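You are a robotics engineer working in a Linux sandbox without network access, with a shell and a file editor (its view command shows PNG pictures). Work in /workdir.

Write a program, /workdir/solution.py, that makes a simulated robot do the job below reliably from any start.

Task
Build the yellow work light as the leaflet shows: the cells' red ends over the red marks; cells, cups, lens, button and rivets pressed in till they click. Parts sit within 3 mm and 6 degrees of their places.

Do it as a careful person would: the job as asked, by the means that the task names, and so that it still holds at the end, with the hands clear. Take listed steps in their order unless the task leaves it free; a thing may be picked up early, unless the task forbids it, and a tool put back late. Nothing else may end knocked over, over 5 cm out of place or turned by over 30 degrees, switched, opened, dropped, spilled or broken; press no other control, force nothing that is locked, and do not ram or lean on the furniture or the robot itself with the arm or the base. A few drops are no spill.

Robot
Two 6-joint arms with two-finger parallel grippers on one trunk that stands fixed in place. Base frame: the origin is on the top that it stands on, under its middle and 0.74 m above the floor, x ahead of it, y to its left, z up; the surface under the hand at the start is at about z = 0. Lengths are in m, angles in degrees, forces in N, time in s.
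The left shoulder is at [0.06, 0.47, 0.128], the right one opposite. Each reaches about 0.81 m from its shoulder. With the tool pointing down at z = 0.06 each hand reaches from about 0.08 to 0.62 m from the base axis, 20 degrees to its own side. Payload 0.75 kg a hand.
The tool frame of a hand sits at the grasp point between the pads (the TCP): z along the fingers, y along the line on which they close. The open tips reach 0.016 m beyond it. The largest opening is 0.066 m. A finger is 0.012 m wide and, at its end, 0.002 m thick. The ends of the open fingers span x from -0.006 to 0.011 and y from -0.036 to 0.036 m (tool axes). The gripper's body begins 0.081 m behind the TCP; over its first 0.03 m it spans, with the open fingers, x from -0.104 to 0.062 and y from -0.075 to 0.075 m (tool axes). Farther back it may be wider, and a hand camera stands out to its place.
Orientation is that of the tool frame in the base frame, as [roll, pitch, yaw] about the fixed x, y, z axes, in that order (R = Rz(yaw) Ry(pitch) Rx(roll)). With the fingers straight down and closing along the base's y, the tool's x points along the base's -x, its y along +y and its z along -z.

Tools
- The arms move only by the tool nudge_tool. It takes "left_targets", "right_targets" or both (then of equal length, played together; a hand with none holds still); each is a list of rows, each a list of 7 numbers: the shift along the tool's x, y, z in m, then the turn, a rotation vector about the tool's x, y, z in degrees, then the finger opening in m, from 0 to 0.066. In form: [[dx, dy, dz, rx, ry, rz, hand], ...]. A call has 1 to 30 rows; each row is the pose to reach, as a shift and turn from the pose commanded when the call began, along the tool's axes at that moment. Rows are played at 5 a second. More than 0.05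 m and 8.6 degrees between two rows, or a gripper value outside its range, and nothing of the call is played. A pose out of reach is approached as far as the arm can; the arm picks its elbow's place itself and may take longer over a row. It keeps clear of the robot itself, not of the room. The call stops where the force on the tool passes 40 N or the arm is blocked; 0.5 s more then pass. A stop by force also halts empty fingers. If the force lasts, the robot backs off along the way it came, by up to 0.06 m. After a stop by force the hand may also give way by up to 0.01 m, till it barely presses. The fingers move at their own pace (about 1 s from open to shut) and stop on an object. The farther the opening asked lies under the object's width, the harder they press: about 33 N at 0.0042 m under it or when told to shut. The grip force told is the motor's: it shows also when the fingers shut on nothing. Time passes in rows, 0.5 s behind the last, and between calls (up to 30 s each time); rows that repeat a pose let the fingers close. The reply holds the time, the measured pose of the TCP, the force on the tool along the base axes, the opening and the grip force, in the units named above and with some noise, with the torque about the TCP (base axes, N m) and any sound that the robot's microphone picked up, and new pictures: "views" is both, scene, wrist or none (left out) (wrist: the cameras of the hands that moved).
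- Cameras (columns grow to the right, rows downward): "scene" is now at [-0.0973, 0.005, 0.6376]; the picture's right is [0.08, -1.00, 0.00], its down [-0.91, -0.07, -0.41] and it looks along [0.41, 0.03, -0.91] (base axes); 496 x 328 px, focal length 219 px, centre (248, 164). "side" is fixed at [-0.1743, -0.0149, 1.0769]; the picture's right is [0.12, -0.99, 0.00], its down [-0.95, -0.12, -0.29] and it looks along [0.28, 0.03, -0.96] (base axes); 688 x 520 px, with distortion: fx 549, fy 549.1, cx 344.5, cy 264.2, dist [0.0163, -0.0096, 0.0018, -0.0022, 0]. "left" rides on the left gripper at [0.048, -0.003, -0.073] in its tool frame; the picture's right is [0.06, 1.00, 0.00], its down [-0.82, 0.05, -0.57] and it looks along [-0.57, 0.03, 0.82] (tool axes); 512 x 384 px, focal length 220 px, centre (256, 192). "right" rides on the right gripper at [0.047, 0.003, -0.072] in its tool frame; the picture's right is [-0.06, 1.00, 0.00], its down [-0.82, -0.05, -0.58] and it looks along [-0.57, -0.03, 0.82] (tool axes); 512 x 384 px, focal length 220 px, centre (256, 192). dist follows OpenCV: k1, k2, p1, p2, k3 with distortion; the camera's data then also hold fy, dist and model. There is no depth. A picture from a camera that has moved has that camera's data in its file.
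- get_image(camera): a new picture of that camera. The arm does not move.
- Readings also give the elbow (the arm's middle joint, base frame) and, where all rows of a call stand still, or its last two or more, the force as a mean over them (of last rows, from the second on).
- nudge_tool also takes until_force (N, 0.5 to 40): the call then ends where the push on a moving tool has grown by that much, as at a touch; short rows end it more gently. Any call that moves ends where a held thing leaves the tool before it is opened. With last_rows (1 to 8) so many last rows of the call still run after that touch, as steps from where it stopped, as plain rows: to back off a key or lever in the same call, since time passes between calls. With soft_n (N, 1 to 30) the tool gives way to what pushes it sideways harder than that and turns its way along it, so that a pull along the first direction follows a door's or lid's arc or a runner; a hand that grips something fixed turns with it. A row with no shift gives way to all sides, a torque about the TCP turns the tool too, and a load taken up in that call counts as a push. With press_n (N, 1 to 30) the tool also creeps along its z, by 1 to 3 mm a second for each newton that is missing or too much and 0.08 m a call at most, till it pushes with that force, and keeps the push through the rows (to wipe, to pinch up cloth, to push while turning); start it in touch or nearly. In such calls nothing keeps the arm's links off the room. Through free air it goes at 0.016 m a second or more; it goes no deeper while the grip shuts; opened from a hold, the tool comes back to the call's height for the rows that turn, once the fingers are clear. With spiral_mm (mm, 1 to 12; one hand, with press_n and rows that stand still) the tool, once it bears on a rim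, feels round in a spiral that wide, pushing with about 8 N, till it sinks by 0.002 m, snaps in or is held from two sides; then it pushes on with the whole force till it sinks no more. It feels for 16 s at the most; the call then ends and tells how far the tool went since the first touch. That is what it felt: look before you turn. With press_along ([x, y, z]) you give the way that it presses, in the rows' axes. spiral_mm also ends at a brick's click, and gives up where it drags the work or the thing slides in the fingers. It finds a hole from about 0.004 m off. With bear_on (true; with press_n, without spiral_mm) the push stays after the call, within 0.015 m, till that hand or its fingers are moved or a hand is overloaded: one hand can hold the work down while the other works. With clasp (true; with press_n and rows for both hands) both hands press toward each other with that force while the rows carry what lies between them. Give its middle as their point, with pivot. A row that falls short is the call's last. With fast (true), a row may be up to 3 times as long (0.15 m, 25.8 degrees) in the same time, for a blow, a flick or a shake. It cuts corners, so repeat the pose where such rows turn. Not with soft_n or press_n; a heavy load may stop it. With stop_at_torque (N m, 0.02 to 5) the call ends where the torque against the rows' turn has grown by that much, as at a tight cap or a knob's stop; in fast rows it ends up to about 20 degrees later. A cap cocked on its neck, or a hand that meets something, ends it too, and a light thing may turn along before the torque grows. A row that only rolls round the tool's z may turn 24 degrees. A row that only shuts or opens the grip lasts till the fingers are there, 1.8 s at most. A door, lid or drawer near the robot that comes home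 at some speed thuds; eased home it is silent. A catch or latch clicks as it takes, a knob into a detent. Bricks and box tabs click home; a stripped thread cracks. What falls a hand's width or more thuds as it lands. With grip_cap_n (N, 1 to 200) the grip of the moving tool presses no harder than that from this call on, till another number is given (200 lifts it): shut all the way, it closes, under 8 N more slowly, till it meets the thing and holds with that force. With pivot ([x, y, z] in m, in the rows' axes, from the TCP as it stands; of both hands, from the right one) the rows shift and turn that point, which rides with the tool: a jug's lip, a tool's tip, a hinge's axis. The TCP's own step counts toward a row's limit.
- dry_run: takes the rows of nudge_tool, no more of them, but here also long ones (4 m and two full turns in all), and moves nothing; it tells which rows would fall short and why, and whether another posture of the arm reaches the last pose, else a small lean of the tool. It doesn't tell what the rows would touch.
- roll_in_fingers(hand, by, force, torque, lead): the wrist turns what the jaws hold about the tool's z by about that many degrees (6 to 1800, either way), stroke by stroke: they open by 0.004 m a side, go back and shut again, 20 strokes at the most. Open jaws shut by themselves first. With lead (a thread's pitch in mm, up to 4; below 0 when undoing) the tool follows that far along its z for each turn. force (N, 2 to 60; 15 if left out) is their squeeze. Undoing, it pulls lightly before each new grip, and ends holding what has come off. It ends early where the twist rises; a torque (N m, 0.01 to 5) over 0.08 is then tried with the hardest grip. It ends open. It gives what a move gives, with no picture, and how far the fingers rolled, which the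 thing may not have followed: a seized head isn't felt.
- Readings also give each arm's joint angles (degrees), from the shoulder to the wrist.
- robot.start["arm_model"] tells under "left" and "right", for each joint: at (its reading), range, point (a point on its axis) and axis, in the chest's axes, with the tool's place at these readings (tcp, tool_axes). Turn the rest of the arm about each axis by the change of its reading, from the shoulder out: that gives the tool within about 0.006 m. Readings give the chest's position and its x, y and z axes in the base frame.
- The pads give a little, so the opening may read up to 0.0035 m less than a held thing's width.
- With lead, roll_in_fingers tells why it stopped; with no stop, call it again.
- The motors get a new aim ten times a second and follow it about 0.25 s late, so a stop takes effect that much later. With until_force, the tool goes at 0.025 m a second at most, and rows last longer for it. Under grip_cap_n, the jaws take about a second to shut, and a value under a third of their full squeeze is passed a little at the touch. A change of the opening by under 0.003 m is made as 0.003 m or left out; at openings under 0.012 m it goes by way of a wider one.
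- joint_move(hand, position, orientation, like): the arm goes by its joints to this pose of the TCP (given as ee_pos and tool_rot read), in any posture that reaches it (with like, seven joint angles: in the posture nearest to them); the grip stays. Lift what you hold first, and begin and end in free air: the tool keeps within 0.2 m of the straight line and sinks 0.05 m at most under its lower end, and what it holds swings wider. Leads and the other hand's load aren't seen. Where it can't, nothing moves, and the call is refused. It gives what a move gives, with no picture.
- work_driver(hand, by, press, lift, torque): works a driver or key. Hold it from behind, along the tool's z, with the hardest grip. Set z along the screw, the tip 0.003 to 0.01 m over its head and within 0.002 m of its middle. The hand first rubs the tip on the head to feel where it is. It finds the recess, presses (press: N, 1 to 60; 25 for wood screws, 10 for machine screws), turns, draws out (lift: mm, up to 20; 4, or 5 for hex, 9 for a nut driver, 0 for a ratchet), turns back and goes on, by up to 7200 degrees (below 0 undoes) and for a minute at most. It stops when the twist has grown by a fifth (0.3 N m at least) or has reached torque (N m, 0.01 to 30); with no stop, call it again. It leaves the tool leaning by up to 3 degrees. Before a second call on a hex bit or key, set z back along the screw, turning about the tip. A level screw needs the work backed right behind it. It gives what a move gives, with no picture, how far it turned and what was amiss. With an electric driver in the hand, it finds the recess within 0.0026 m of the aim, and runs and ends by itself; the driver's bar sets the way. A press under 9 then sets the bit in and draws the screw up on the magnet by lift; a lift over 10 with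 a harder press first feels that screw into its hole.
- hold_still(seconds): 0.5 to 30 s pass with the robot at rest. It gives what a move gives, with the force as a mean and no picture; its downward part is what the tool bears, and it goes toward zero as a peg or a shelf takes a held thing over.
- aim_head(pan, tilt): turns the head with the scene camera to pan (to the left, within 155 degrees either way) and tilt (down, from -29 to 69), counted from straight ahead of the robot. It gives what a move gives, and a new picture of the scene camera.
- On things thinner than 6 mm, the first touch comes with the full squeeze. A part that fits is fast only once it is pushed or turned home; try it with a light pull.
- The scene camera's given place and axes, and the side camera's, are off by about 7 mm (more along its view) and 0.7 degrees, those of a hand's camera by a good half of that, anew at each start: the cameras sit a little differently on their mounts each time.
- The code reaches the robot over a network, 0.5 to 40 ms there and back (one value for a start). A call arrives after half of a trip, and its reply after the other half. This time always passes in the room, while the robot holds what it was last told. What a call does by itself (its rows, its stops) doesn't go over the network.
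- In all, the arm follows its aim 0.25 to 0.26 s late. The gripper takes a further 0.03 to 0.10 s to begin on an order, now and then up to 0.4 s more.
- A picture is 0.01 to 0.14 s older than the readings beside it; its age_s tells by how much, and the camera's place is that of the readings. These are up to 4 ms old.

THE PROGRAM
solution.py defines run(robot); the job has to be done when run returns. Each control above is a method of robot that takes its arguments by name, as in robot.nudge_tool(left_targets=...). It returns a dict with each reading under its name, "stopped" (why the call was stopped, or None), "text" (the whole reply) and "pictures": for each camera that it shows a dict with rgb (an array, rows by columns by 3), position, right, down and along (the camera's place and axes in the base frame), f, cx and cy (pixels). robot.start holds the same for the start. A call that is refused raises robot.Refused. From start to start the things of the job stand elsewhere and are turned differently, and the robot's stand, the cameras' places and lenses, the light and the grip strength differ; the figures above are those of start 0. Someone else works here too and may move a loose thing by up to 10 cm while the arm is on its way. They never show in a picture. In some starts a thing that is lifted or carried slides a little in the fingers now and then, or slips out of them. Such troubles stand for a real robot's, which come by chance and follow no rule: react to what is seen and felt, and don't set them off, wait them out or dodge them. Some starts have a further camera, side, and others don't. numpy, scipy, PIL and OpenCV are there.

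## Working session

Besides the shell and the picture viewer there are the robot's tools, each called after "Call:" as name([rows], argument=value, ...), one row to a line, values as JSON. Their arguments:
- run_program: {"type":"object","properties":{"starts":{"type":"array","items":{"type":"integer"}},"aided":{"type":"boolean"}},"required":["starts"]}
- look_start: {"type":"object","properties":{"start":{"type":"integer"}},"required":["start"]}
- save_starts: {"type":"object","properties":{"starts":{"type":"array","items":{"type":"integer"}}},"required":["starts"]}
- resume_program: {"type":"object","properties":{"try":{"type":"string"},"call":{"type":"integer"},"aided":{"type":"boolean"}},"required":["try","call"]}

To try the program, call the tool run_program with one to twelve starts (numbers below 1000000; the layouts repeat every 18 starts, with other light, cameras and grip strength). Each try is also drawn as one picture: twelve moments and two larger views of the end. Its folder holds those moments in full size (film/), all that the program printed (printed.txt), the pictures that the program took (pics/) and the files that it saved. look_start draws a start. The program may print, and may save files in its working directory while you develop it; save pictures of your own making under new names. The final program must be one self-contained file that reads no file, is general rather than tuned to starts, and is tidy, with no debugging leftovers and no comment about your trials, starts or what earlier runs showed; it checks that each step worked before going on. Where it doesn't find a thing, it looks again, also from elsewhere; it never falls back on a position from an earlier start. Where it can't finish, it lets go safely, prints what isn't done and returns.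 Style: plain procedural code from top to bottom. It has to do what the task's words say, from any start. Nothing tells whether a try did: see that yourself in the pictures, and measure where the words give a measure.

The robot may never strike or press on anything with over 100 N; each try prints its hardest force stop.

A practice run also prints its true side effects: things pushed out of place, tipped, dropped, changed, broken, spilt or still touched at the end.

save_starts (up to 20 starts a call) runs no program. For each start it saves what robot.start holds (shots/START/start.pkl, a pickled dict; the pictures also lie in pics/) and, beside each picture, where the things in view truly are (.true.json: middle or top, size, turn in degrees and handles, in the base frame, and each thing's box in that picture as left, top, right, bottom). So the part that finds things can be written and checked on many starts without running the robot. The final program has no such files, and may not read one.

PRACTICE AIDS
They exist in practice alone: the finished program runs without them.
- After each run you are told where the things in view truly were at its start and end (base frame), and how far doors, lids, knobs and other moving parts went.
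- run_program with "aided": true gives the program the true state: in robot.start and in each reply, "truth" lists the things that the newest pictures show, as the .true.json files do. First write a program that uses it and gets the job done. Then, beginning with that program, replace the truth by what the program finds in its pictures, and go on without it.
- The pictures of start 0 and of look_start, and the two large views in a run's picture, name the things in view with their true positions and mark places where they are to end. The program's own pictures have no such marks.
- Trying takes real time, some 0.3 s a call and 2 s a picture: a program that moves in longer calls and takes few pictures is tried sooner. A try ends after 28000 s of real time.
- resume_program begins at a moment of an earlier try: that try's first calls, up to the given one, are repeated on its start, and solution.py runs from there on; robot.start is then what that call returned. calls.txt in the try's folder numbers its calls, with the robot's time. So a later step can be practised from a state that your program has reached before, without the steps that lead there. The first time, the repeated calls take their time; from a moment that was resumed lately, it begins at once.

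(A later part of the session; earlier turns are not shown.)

```bash
cd /workdir; cat src/30_vision.py src/35_fingers.py src/40_arms.py src/45_room.py
```

```text
# ---------------------------------------------------------------------------------------------
# Fitting shapes to pictures
# ---------------------------------------------------------------------------------------------

def colour_features(rgb):
    """Brightness and two colour ratios of every pixel, counted from the blue mat's."""
    r, g, b = np.log(rgb + 8).transpose(2, 0, 1)
    features = np.dstack([(r + g + b) / 3, r - b, g - (r + b) / 2])
    some = features[::4, ::4].reshape(-1, 3)
    light = some[(some[:, 0] > np.percentile(some[:, 0], 90) - 0.9) & (abs(some[:, 2]) < 0.15)]
    some = light if len(light) > 50 else some
    mat = np.percentile(some, 8, axis=0)
    for _ in range(3):
        mat = np.median(some[np.argsort(abs(some[:, 1] - mat[1]))[:max(20, (abs(some[:, 1] - mat[1]) < 0.07).sum())]], axis=0)
    return features - mat


def make_view(picture, pose):
    rgb = cv2.GaussianBlur(np.asarray(picture["rgb"], np.float32), (0, 0), 0.7)
    return {
        "rgb": rgb,
        "features": colour_features(rgb),
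        "pose": pose,
        "f": float(picture["f"]),
        "centre": np.float32([picture["cx"], picture["cy"]]) - 0.5,
        "open": np.ones(rgb.shape[:2], np.float32),
        "maps": {},
    }


def project(view, points):
    """Pixels of points given in the camera's axes."""
    return view["centre"] + view["f"] * points[..., :2] / np.maximum(points[..., 2:], 1.0)


def rays(view, pixels):
    pixels = np.asarray(pixels, float)
    return np.concatenate([(pixels - view["centre"]) / view["f"], np.ones(pixels.shape[:-1] + (1,))], axis=-1)


def sample(image, pixels):
    spots = np.ascontiguousarray(pixels, np.float32).reshape(len(pixels), -1, 2)
    return cv2.remap(image, spots, None, cv2.INTER_LINEAR).reshape(pixels.shape[:-1] + image.shape[2:])


def likeness(view, surface):
    if surface not in view["maps"]:
        middle, spread = np.float32(COLOURS[SURFACES[surface]])
        off = (view["features"] - middle) / spread
        view["maps"][surface] = (1 + np.einsum("ijk,ijk->ij", off, off) / 6) ** -4.5
    return view["maps"][surface]


def glitter(view):
    """Chrome has no colour of its own; it shows as a patch full of small edges."""
    slope = np.hypot(*np.gradient(view["features"][..., 0]))
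    grain = np.percentile(slope, 35)
    busy = ramp(slope, 3 * grain + 0.01, 5 * grain + 0.035)
    return cv2.morphologyEx(np.float32(busy), cv2.MORPH_CLOSE, cv2.getStructuringElement(cv2.MORPH_ELLIPSE, (9, 9)))


def share(view, inner, outer):
    """For each pixel, how surely it shows the surface `inner` rather than `outer` or a stranger."""
    if (inner, outer) not in view["maps"]:
        own = likeness(view, inner)
        own = own / (own + likeness(view, outer) + 0.004)
        view["maps"][inner, outer] = (own + glitter(view)) / 2 if SURFACES[inner] == "chrome" else own
    return view["maps"][inner, outer]


def cast(solid, origin, directions):
    """Where rays first meet a shape: their lengths and the surfaces that they meet."""
    d = np.where(abs(directions) < 1e-9, 1e-9, directions)
    boxes, slow = solid["boxes"], np.float32(1 / d)
    enter, leave = np.float32(0), np.float32(np.inf)
    for axis in range(3):
        a = np.float32(boxes[:, axis] - origin[axis]) * slow[:, axis, None]
        b = np.float32(boxes[:, axis + 3] - origin[axis]) * slow[:, axis, None]
        enter, leave = np.maximum(enter, np.minimum(a, b)), np.minimum(leave, np.maximum(a, b))
    x, y, z0, z1, r0, r1 = solid["cones"].T
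    dx, dy, dz = d[:, :1], d[:, 1:2], d[:, 2:]
    x, y, slope = origin[0] - x, origin[1] - y, (r1 - r0) / (z1 - z0)
    r = r0 + slope * (origin[2] - z0)
    a, b, c = dx * dx + dy * dy - (slope * dz) ** 2, x * dx + y * dy - r * slope * dz, x * x + y * y - r * r
    low, high = (z0 - origin[2]) / dz, (z1 - origin[2]) / dz
    first, last = np.minimum(low, high), np.maximum(low, high)
    with np.errstate(invalid="ignore", divide="ignore"):
        flank = (-b - np.sqrt(b * b - a * c)) / a
        flank = np.where((flank >= first) & (flank <= last), flank, np.inf)
    cones = np.where((a * first + 2 * b) * first + c <= 0, first, flank)
    lengths = np.c_[np.where(enter <= leave, enter, np.inf), np.where(cones > 0, cones, np.inf)]
    nearest = lengths.argmin(axis=1)
    return lengths[np.arange(len(d)), nearest], solid["surfaces"][nearest]


def render(view, bodies, pixels):
    """The depth, the surface and the body's number that the camera would see at these pixels."""
    directions = rays(view, pixels)
    depth, surface, owner = np.full(len(pixels), np.inf), np.zeros(len(pixels), int), np.full(len(pixels), -1)
    for number, (solid, pose) in enumerate(bodies):
        eye = inv(pose) @ view["pose"]
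        lengths, surfaces = cast(solid, eye[:3, 3], directions @ eye[:3, :3].T)
        nearer = lengths < depth
        depth[nearer], surface[nearer], owner[nearer] = lengths[nearer], surfaces[nearer], number
    return depth, surface, owner


def image_normals(view, seen, edges):
    pixels = project(view, apply(seen, edges[:, :3]))
    ahead = project(view, apply(seen, edges[:, :3] + 0.1 * edges[:, 3:])) - pixels
    return pixels, unit(ahead)[:, ::-1] * (1, -1), np.linalg.norm(ahead, axis=1) * 10


def outline(view, solid, pose, others=()):
    """The shape's visible edges between two surfaces; each one's normal leads from `inner` to `outer`."""
    if "inner" in solid:
        return solid
    seen = inv(view["pose"]) @ pose
    eye = inv(seen)[:3, 3]
    edges = [solid["edges"]]
    for x, y, z0, z1, r0, r1 in solid["flanks"]:
        radius, distance = r0 + (r1 - r0) * (eye[2] - z0) / (z1 - z0), np.hypot(eye[0] - x, eye[1] - y)
        for side in (-1, 1) if distance > abs(radius) + 0.5 else ():
            a = np.arctan2(eye[1] - y, eye[0] - x) + side * np.arccos(radius / distance)
            ends = [(x + r * np.cos(a), y + r * np.sin(a), z) for r, z in ((r0, z0), (r1, z1))]
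            edges.append(along_line(*ends, solid["spacing"]))
    edges = np.vstack(edges)
    pixels, normals, stretch = image_normals(view, seen, edges)
    depth = apply(seen, edges[:, :3])[:, 2]
    keep = (depth > 20) & (sample(view["open"], pixels) > 0.99)
    edges, pixels, normals, stretch, depth = (a[keep] for a in (edges, pixels, normals, stretch, depth)) if keep.any() else (
        a[:1] for a in (edges, pixels, normals, stretch, depth))
    bodies = [(solid, pose), *others]
    (near_a, face_a, own_a), (near_b, face_b, own_b) = (render(view, bodies, pixels + s * normals) for s in (-0.25, 0.25))
    flip = (own_a != 0) | ((own_b == 0) & (face_a == 0))
    edges[flip, 3:] *= -1
    normals[flip] *= -1
    inner, outer = np.where(flip, face_b, face_a), np.where(flip, face_a, face_b)
    keep = keep.any() & (inner != outer) & (np.maximum(near_a, near_b) > depth - 1.5) & ((own_a == 0) | (own_b == 0))
    edges, pixels, normals, stretch, inner, outer = (a[keep] for a in (edges, pixels, normals, stretch, inner, outer))
    wide = (render(view, bodies, pixels - 2 * normals)[1] == inner) & (render(view, bodies, pixels + 2 * normals)[1] == outer)
    weight = np.minimum(stretch * solid["spacing"] / 3, 1)
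    return {"edges": edges[wide], "inner": inner[wide], "outer": outer[wide], "weight": weight[wide]}


def shares(view, lines, pixels):
    values = np.zeros(pixels.shape[:-1], np.float32)
    for inner, outer in set(zip(lines["inner"], lines["outer"])):
        chosen = (lines["inner"] == inner) & (lines["outer"] == outer)
        values[chosen] = sample(share(view, inner, outer), pixels[chosen])
    return values


def find_edges(view, lines, pixels, normals, reach):
    """Looks along each normal for an edge of the right colours: its offset and how sure it is."""
    offsets = np.arange(-2 * round(reach) - 5, 2 * round(reach) + 6) / 2
    spots = pixels[:, None] + offsets[None, :, None] * normals[:, None]
    sideways = normals[:, None, ::-1] * (1, -1)
    profile = sum(sample(view["rgb"], spots + s * sideways) for s in (-1, 0, 1)) / 3
    slope = np.linalg.norm(profile[:, 2:] - profile[:, :-2], axis=2)[:, 3:-3]
    inside, clear = shares(view, lines, spots), sample(view["open"], spots)
    contrast = np.maximum(inside[:, :-10] - inside[:, 10:], 0) * clear[:, :-10] * clear[:, 10:]
    before, here, after = slope[:, :-2], slope[:, 1:-1], slope[:, 2:]
    sure = np.sqrt(contrast) * (here >= before) * (here > after) * here / (here + 6)
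    best = (sure * (0.2 + here / (here.max(axis=1, keepdims=True) + 1e-6)) * np.exp(-(offsets[5:-5] / reach) ** 2)).argmax(axis=1)
    before, here, after, sure = (a[np.arange(len(best)), best] for a in (before, here, after, sure))
    fraction = np.clip((after - before) / (2 * (2 * here - before - after) + 1e-6), -0.5, 0.5)
    return offsets[5:-5][best] + fraction / 2, sure


def edge_slopes(view, seen, points, normals):
    """How far each edge moves along its normal for a small step of the body."""
    at = apply(seen, points)
    pull = np.c_[normals, -(normals * at[:, :2]).sum(axis=1) / at[:, 2]] * view["f"] / at[:, 2:] @ seen[:3, :3]
    return np.c_[pull, np.cross(points, pull) * RAD]


def belief(pose, spread, axes=None):
    """A pose with its certainty, from the spreads of its six freedoms along `axes` (the base's if none)."""
    into = np.kron(np.eye(2), (pose if axes is None else inv(axes) @ pose)[:3, :3]) / np.array(spread, float)[:, None]
    return pose, into.T @ into


def refine(view, solid, pose, prior, others=(), reaches=(6, 4, 2.5, 2)):
    """Draws a shape's edges onto the picture's, held by a prior belief."""
    result = {"pose": pose, "score": 0.0, "count": 0.0, "certainty": np.zeros((6, 6))}
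    for number, reach in enumerate(reaches):
        if number in (0, len(reaches) // 2):
            lines = outline(view, solid, pose, others)
        if len(lines["edges"]) < 6:
            return dict(result, score=0.0)
        points, seen = lines["edges"][:, :3], inv(view["pose"]) @ pose
        pixels, normals, _ = image_normals(view, seen, lines["edges"])
        offsets, sure = find_edges(view, lines, pixels, normals, reach)
        found = pixels + offsets[:, None] * normals
        for scale in (reach / 2, reach / 3, reach / 4):
            seen = inv(view["pose"]) @ pose
            miss = ((found - project(view, apply(seen, points))) * normals).sum(axis=1)
            weight = lines["weight"] * sure / (1 + (miss / scale) ** 2) ** 2
            slopes = edge_slopes(view, seen, points, normals)
            certainty = slopes.T @ (slopes * weight[:, None])
            pose = stepped(pose, np.linalg.solve(certainty + prior[1], slopes.T @ (weight * miss)
                                                 + prior[1] @ step_between(pose, prior[0])))
        count = (lines["weight"] * np.minimum(2 * sure, 1) * np.exp(-(miss / 1.2) ** 2)).sum()
        result = {"pose": pose, "score": count / lines["weight"].sum(), "count": count, "certainty": certainty,
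                  "lines": lines, "found": found, "normals": normals, "miss": miss, "weight": weight}
    return result


def merit(fit):
    return fit["score"] * np.sqrt(fit["count"])


def slide(view, solid, pose, radius, others=(), axes=((1, 0, 0), (0, 1, 0))):
    """Slides a shape by up to `radius` along two axes: the best match with the picture, and its pose."""
    lines = outline(view, solid, pose, others)
    if len(lines["edges"]) < 6:
        return 0.0, pose
    lines = {key: value[::len(value) // 200 + 1] for key, value in lines.items()}
    seen = inv(view["pose"]) @ pose
    points, normals = apply(seen, lines["edges"][:, :3]), np.float32(image_normals(view, seen, lines["edges"])[1])
    steps = np.linspace(-radius, radius, 2 * int(radius * view["f"] / np.linalg.norm(points, axis=1).mean() / 2) + 3)
    moves = np.stack(np.meshgrid(steps, steps), axis=-1).reshape(-1, 2) @ np.array(axes)
    pixels = project(view, np.float32(points)[:, None] + np.float32(moves @ view["pose"][:3, :3]))
    inside, outside = (pixels + s * normals[:, None] for s in (-2, 2))
    match = (shares(view, lines, inside) - shares(view, lines, outside)) * sample(view["open"], outside)
    score = lines["weight"] @ match / (lines["weight"].sum() + 5) * (1 - 0.1 * (moves ** 2).sum(axis=1) / radius ** 2)
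    return score.max(), shift(*moves[score.argmax()]) @ pose


# ---------------------------------------------------------------------------------------------
# The fingers as a hand's camera sees them
# ---------------------------------------------------------------------------------------------

# Points of a finger in the tool's axes, with y counted outward from the finger's gripping face.
FINGER_EDGES = np.array([[(14.4, 13.7, -12.6), (8.8, 2.3, 14.5)], [(7.0, 0.0, 16.35), (0.0, 0.0, 16.2)],
                         [(-2.3, 0.2, 13.8), (-23.6, 6.1, -45.2)]])
FINGER_HULLS = (
    [(8.5, 0, 16.3), (8.5, 1.6, 16.1), (-1.5, 0, 16.1), (20, 25, -40), (20, 5, -40), (-28, 7, -57), (-28, 40, -57)],
    [(x, y, z) for x, z in ((20, -38), (24, -42), (25.5, -47), (25, -54), (17, -60)) for y in (7, 34)],
    [(x, y, z) for x, z in ((17, -60), (-28, -57), (-45, -75), (0, -70)) for y in (8, 60)],
)
TIP = shift(3.5, 0, 16)


def finger_points(points, side, opening):
    return np.asarray(points, float) * (1, side, 1) + (0, side * opening / 2, 0)


def finger_lines(opening):
    edges = np.vstack([along_line(*finger_points(ends, side, opening)[::-side], 1.5)
                       for side in (-1, 1) for ends in FINGER_EDGES])
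    count = len(edges)
    return {"edges": edges, "inner": np.full(count, SURFACES.index("black")), "outer": np.zeros(count, int),
            "weight": np.ones(count)}


def fit_mount(picture, nominal, opening):
    """Finds from the fingers' outline where the camera truly sits on its hand."""
    view, lines = make_view(picture, nominal), finger_lines(opening)
    prior = belief(np.eye(4), (6, 6, 6, 0.3, 0.3, 0.3))
    fits = [refine(view, lines, shift(x, y, z), prior, reaches=(14, 8, 5, 3, 2, 2))
            for x in (-7, 0, 7) for y in (-7, 0, 7) for z in (-7, 0, 7)]
    return inv(max(fits, key=lambda fit: fit["score"])["pose"]) @ nominal


def hide_fingers(view, mount, opening):
    hidden = np.zeros(view["open"].shape, np.uint8)
    for side in (-1, 1):
        for hull in FINGER_HULLS:
            pixels = project(view, apply(inv(mount), finger_points(hull, side, opening)))
            cv2.fillConvexPoly(hidden, cv2.convexHull(np.round(np.clip(pixels, -5000, 5000)).astype(np.int32)), 1)
    view["open"] = np.float32(1 - cv2.dilate(hidden, np.ones((5, 5), np.uint8)))


# ---------------------------------------------------------------------------------------------
# The arms
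# ---------------------------------------------------------------------------------------------

SHOULDERS = {"left": np.array([60, 470, 128.1]), "right": np.array([60, -470, 128.1])}
UPPER_ARM, ELBOW_OFFSET, FOREARM, WRIST_TO_TCP = 300.0, 59.55, 300.0, 199.8
LOWEST = np.array([-170, -98, 30, -170, 12, -172])
HIGHEST = np.array([170, 67, 174, 170, 123, 172])

# Friction holds a joint while its aim stays within SLACK of a point SAG beyond the joint's angle;
# the shoulder's share grows with the reach. A joint rests at the edge of that band after a RUN_UP.
# Under load it yields by GIVE degrees for each N m.
SLACK = np.array([0.14, 0.94, 0.37, 0.14, 0.15, 0.16])
SAG = np.array([0.0, -1.11, -0.44, 0.0, 0.0, 0.0])
RUN_UP = np.array([0.3, 0.7, 0.3, -0.6, -0.3, 0.5])
DOWNWARD = np.array([0, 1, 1, 0, -1, 0])
GIVE = 1 / np.array([3.0, 5.8, 6.0, 1.4, 1.4, 0.7])


def forward(hand, q):
    """The tool's pose for the angles of waist, shoulder, elbow, forearm, wrist and hand."""
    return (shift(*SHOULDERS[hand]) @ turn(z=q[0]) @ turn(y=q[1]) @ shift(ELBOW_OFFSET, 0, UPPER_ARM) @ turn(y=q[2])
            @ shift(z=FOREARM) @ turn(z=q[3]) @ turn(y=q[4]) @ turn(z=q[5]) @ shift(z=WRIST_TO_TCP))


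def inverse(hand, pose):
    wrist = pose[:3, 3] - WRIST_TO_TCP * pose[:3, 2] - SHOULDERS[hand]
    upper, bend = np.hypot(UPPER_ARM, ELBOW_OFFSET), np.arctan2(ELBOW_OFFSET, UPPER_ARM)
    knee = np.arccos(np.clip((wrist @ wrist - upper ** 2 - FOREARM ** 2) / (2 * upper * FOREARM), -1, 1))
    shoulder = (np.arctan2(np.hypot(*wrist[:2]), wrist[2]) - bend
                - np.arctan2(FOREARM * np.sin(knee), upper + FOREARM * np.cos(knee)))
    arm = np.array([heading(wrist), shoulder / RAD, (knee + bend) / RAD])
    rest = (turn(z=arm[0]) @ turn(y=arm[1] + arm[2])).T @ pose
    return np.r_[arm, heading(rest[:2, 2]), np.arccos(np.clip(rest[2, 2], -1, 1)) / RAD, heading(rest[2, :2] * (-1, 1))]


def joints_for(arm, pose):
    """The motors' angles that truly bring the tool to a pose."""
    return inverse(arm["hand"], pose) - arm["offsets"]


def lead(q, sides):
    """How far beyond these angles the aims must lie for joints that move to these sides to get there."""
    reach = UPPER_ARM * np.sin(q[1] * RAD) + ELBOW_OFFSET * np.cos(q[1] * RAD) + FOREARM * np.sin((q[1] + q[2]) * RAD)
    return (SAG + SLACK * sides) * (1, reach / 500, 1, 1, 1, 1)


def in_range(q, margin=0.0):
    return bool(np.all(q > LOWEST + margin) and np.all(q < HIGHEST - margin))


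def suits(arm, pose, margin):
    """Whether an arm reaches a pose with some degrees to spare, without stretching past the mast."""
    wrist = apply(pose, (0, 0, -WRIST_TO_TCP))
    return in_range(joints_for(arm, pose), margin) and (wrist[0] > 60 or wrist[1] * np.sign(SHOULDERS[arm["hand"]][1]) > 40)


def tool(arm):
    return forward(arm["hand"], arm["joints"] + arm["offsets"])


def read_pose(reply, hand):
    pose = shift(*np.array(reply[hand + "_ee_pos"]) * 1000)
    pose[:3, :3] = Rotation.from_euler("xyz", reply[hand + "_tool_rot"], degrees=True).as_matrix()
    return pose


def given_pose(picture):
    pose = shift(*np.array(picture["position"]) * 1000)
    pose[:3, :3] = Rotation.from_matrix(np.array([picture["right"], picture["down"], picture["along"]]).T).as_matrix()
    return pose


def call(job, control, **details):
    """Works one of the robot's controls and takes in its readings."""
    try:
        reply = getattr(job["robot"], control)(**details)
    except job["robot"].Refused as refusal:
        raise Trouble(refusal)
    take_readings(job, reply)
    return reply


def take_readings(job, reply):
    job["clicks"] += any(sound in str(reply.get("heard")) for sound in ("snap", "click"))
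    for hand, arm in job["arms"].items():
        arm["joints"] = inverse(hand, read_pose(reply, hand))
        arm["posture"] = reply[hand + "_joint angles"]
        arm["elbow"] = np.array(reply[hand + "_elbow"]) * 1000
        arm["opening"] = reply[hand + "_opening"] * 1000
        arm["force"] = np.array(reply.get(hand + "_mean force", reply[hand + "_force"]))


def rows_for(arm, aims):
    start = forward(arm["hand"], arm["aim"])
    steps = [step_between(start, forward(arm["hand"], aim)) for aim in aims]
    return {arm["hand"] + "_targets": [[*(step[:3] / 1000).tolist(), *step[3:].tolist(), arm["grip"] / 1000] for step in steps]}


def row_lengths(hand, way):
    """The steps along a way of joint angles, as shares of the longest row."""
    poses = [forward(hand, q) for q in way]
    steps = np.array([step_between(a, b) for a, b in zip(poses, poses[1:])])
    return np.maximum(np.linalg.norm(steps[:, :3], axis=1) / 44, np.linalg.norm(steps[:, 3:], axis=1) / 7.6)


def play(job, arm, aims, **options):
    """Sends the arm through aims for its joints, one to a row, till the last or till it is stopped."""
    way = [arm["aim"], *aims]
    aims = np.vstack([np.linspace(a, b, int(length / 1.08) + 2)[1:] for a, b, length in zip(way, aims, row_lengths(arm["hand"], way))])
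    for part in np.array_split(aims, -(-len(aims) // 22)):
        reply = call(job, "nudge_tool", **rows_for(arm, part), **options)
        arm["aim"] = part[-1]
        if reply["stopped"]:
            arm.update(aim=arm["joints"], adrift=True)
            break
    return reply


def reset_aim(job, arm):
    """Gives the motors a known aim, since all rows count from it."""
    pose = forward(arm["hand"], arm["joints"])
    arm.update(aim=arm["joints"], adrift=False)
    call(job, "joint_move", hand=arm["hand"], position=(pose[:3, 3] / 1000).tolist(), like=list(arm["posture"]),
         orientation=Rotation.from_matrix(pose[:3, :3]).as_euler("xyz", degrees=True).tolist())


def glide(hand, way, easing=0.4, pace=1.0):
    """Spaces rows along a way of joint angles, so that the arm starts and ends gently."""
    way = np.vstack([np.linspace(a, b, int(abs(b - a).max() / 4) + 2)[:-1] for a, b in zip(way, way[1:])] + [way[-1]])
    lengths = np.r_[0, np.cumsum(row_lengths(hand, way))]
    marks = [0.0]
    while len(marks) == 1 or marks[-1] < lengths[-1]:
        marks.append(marks[-1] + min(pace, 0.4 + marks[-1], easing * (lengths[-1] - marks[-1] + easing / 8)))
    return list(np.array([np.interp(marks[1:], lengths, joint) for joint in way.T]).T)


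# ---------------------------------------------------------------------------------------------
# Keeping clear of things
# ---------------------------------------------------------------------------------------------

FINGER = np.array([(x, y, 16.2 - depth) for depth in (0, 3, 6, 10, 14, 19, 25, 32, 40, 50, 62, 76)
                   for x in np.linspace(-1.5 - 0.36 * depth, 8.5 + 0.21 * depth, 3 + depth // 20)
                   for y in np.linspace(0.1 * depth, 1.6 + 0.42 * depth, 2 + depth // 30)])
BODY = np.array([(x, y, -81) for x in np.linspace(-104, 62, 11) for y in np.linspace(-75, 75, 10)]
                + [(x, y, -111) for x in (-104, -20, 62) for y in (-75, -25, 25, 75)]
                + [(x, y, z) for x, z in ((48, -72), (65, -60), (78, -79), (65, -100)) for y in (-24, -8, 8, 24)]
                + [(x, y, z) for x in (-45, 45) for y in (-45, 45) for z in (-160, -230)])

# The robot's mast and arm bases, and the table beyond the work area on the right.
FIXTURES = [shape([cone(0, 0, 0, 20, 55, 55, "black")] + [cone(-0.3 * z, 0, z, z + 30, 36, 36, "black") for z in range(0, 400, 30)], 50),
            shape([box(-200, 900, -900, -570, 0, 120, "mat")], 500)]
FIXTURES += [shape([cone(x, y, 0, 25, 108, 108, "black"), cone(x, y, 25, 170, 65, 65, "black")], 50) for x, y, _ in SHOULDERS.values()]
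LEAFLET, LEAFLET_LEAN = shape([box(0, 100, -212, 212, 0, 300, "white")], 500), turn(y=28)
WALL = shape([box(185, 300, -900, 900, 0, 900, "white")], 500)
ROUGH = 15


def hand_points(opening):
    return np.vstack([BODY] + [finger_points(FINGER, side, opening) for side in SIDES])


@cache
def skin(kind):
    """Points all over the space that a part takes up."""
    solid = SHAPES[kind]
    low, high = np.minimum(solid["low"], 0), solid["high"]
    points = np.stack(np.meshgrid(*(np.linspace(a, b, int((b - a) / 12) + 3) for a, b in zip(low, high))), -1).reshape(-1, 3)
    points = points[np.any((points == low) | (points == high), axis=1)]
    if not len(solid["boxes"]):
        points[:, :2] /= np.maximum(np.linalg.norm(points[:, :2], axis=1, keepdims=True) / high[0], 1)
    return points


def corners(solid, margin=0):
    low, high = solid["low"] - margin, solid["high"] + margin
    return np.array([(x, y, z) for x in (low[0], high[0]) for y in (low[1], high[1]) for z in (low[2], high[2])])


def obstacles(job, *left_out):
    """What is in the way: each shape, the pose that leads into its axes, and how far off it may be."""
    found = [(solid, np.eye(4), doubt) for solid, doubt in zip(FIXTURES, (14, 0, 0, 0))]
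    found += [(LEAFLET, inv(job["leaflet"] @ LEAFLET_LEAN), 8), (WALL, inv(job["leaflet"]), 8)]
    return found + [(shape_of(thing), inv(thing["pose"]), 0 if thing["sure"] else ROUGH) for thing in job["things"]
                    if not any(thing is other for other in left_out)]


def shape_of(thing):
    """Off the table the lens shows its rounded rim too, and an upright rivet's flank lies in the shade."""
    if thing["kind"] == "lens" and thing["pose"][2, 3] > 12:
        return RAISED_LENS
    if thing["kind"] == "rivet" and thing["pose"][2, 2] > 0.7:
        return UPRIGHT_RIVET
    return thing.get("shape") or SHAPES[thing["kind"]]


def distances(solid, points):
    """How far points lie outside a shape; below zero inside it."""
    x, y, z0, z1, r0, r1 = solid["cones"].T
    beside = np.hypot(points[:, :1] - x, points[:, 1:2] - y) - np.maximum(r0, r1)
    above = np.maximum(z0 - points[:, 2:], points[:, 2:] - z1)
    gaps = np.concatenate([np.dstack([beside, above, np.full_like(above, -99)]),
                           np.maximum(solid["boxes"][:, :3] - points[:, None], points[:, None] - solid["boxes"][:, 3:])], axis=1)
    return (np.linalg.norm(np.maximum(gaps, 0), axis=2) + np.minimum(gaps.max(axis=2), 0)).min(axis=1)


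def clearance(things, points, enough):
    """The least gap between the points and the obstacles, up to `enough`."""
    least = enough
    for solid, into, doubt in things:
        local, reach = apply(into, points), max(least, 0) + doubt
        near = np.all((local > solid["low"] - reach) & (local < solid["high"] + reach), axis=1)
        if near.any():
            least = min(least, distances(solid, local[near]).min() - doubt)
    return least


def ground_gaps(obstacle, points):
    """How far points lie from the ground that an obstacle takes up."""
    solid, into, _ = obstacle
    local = apply(into, points)
    if len(solid["cones"]) and not len(solid["boxes"]):
        return distances(solid, local.reshape(-1, 3)).reshape(points.shape[:-1])
    return np.linalg.norm(np.maximum(np.maximum(solid["low"] - local, local - solid["high"]), 0), axis=-1)
```

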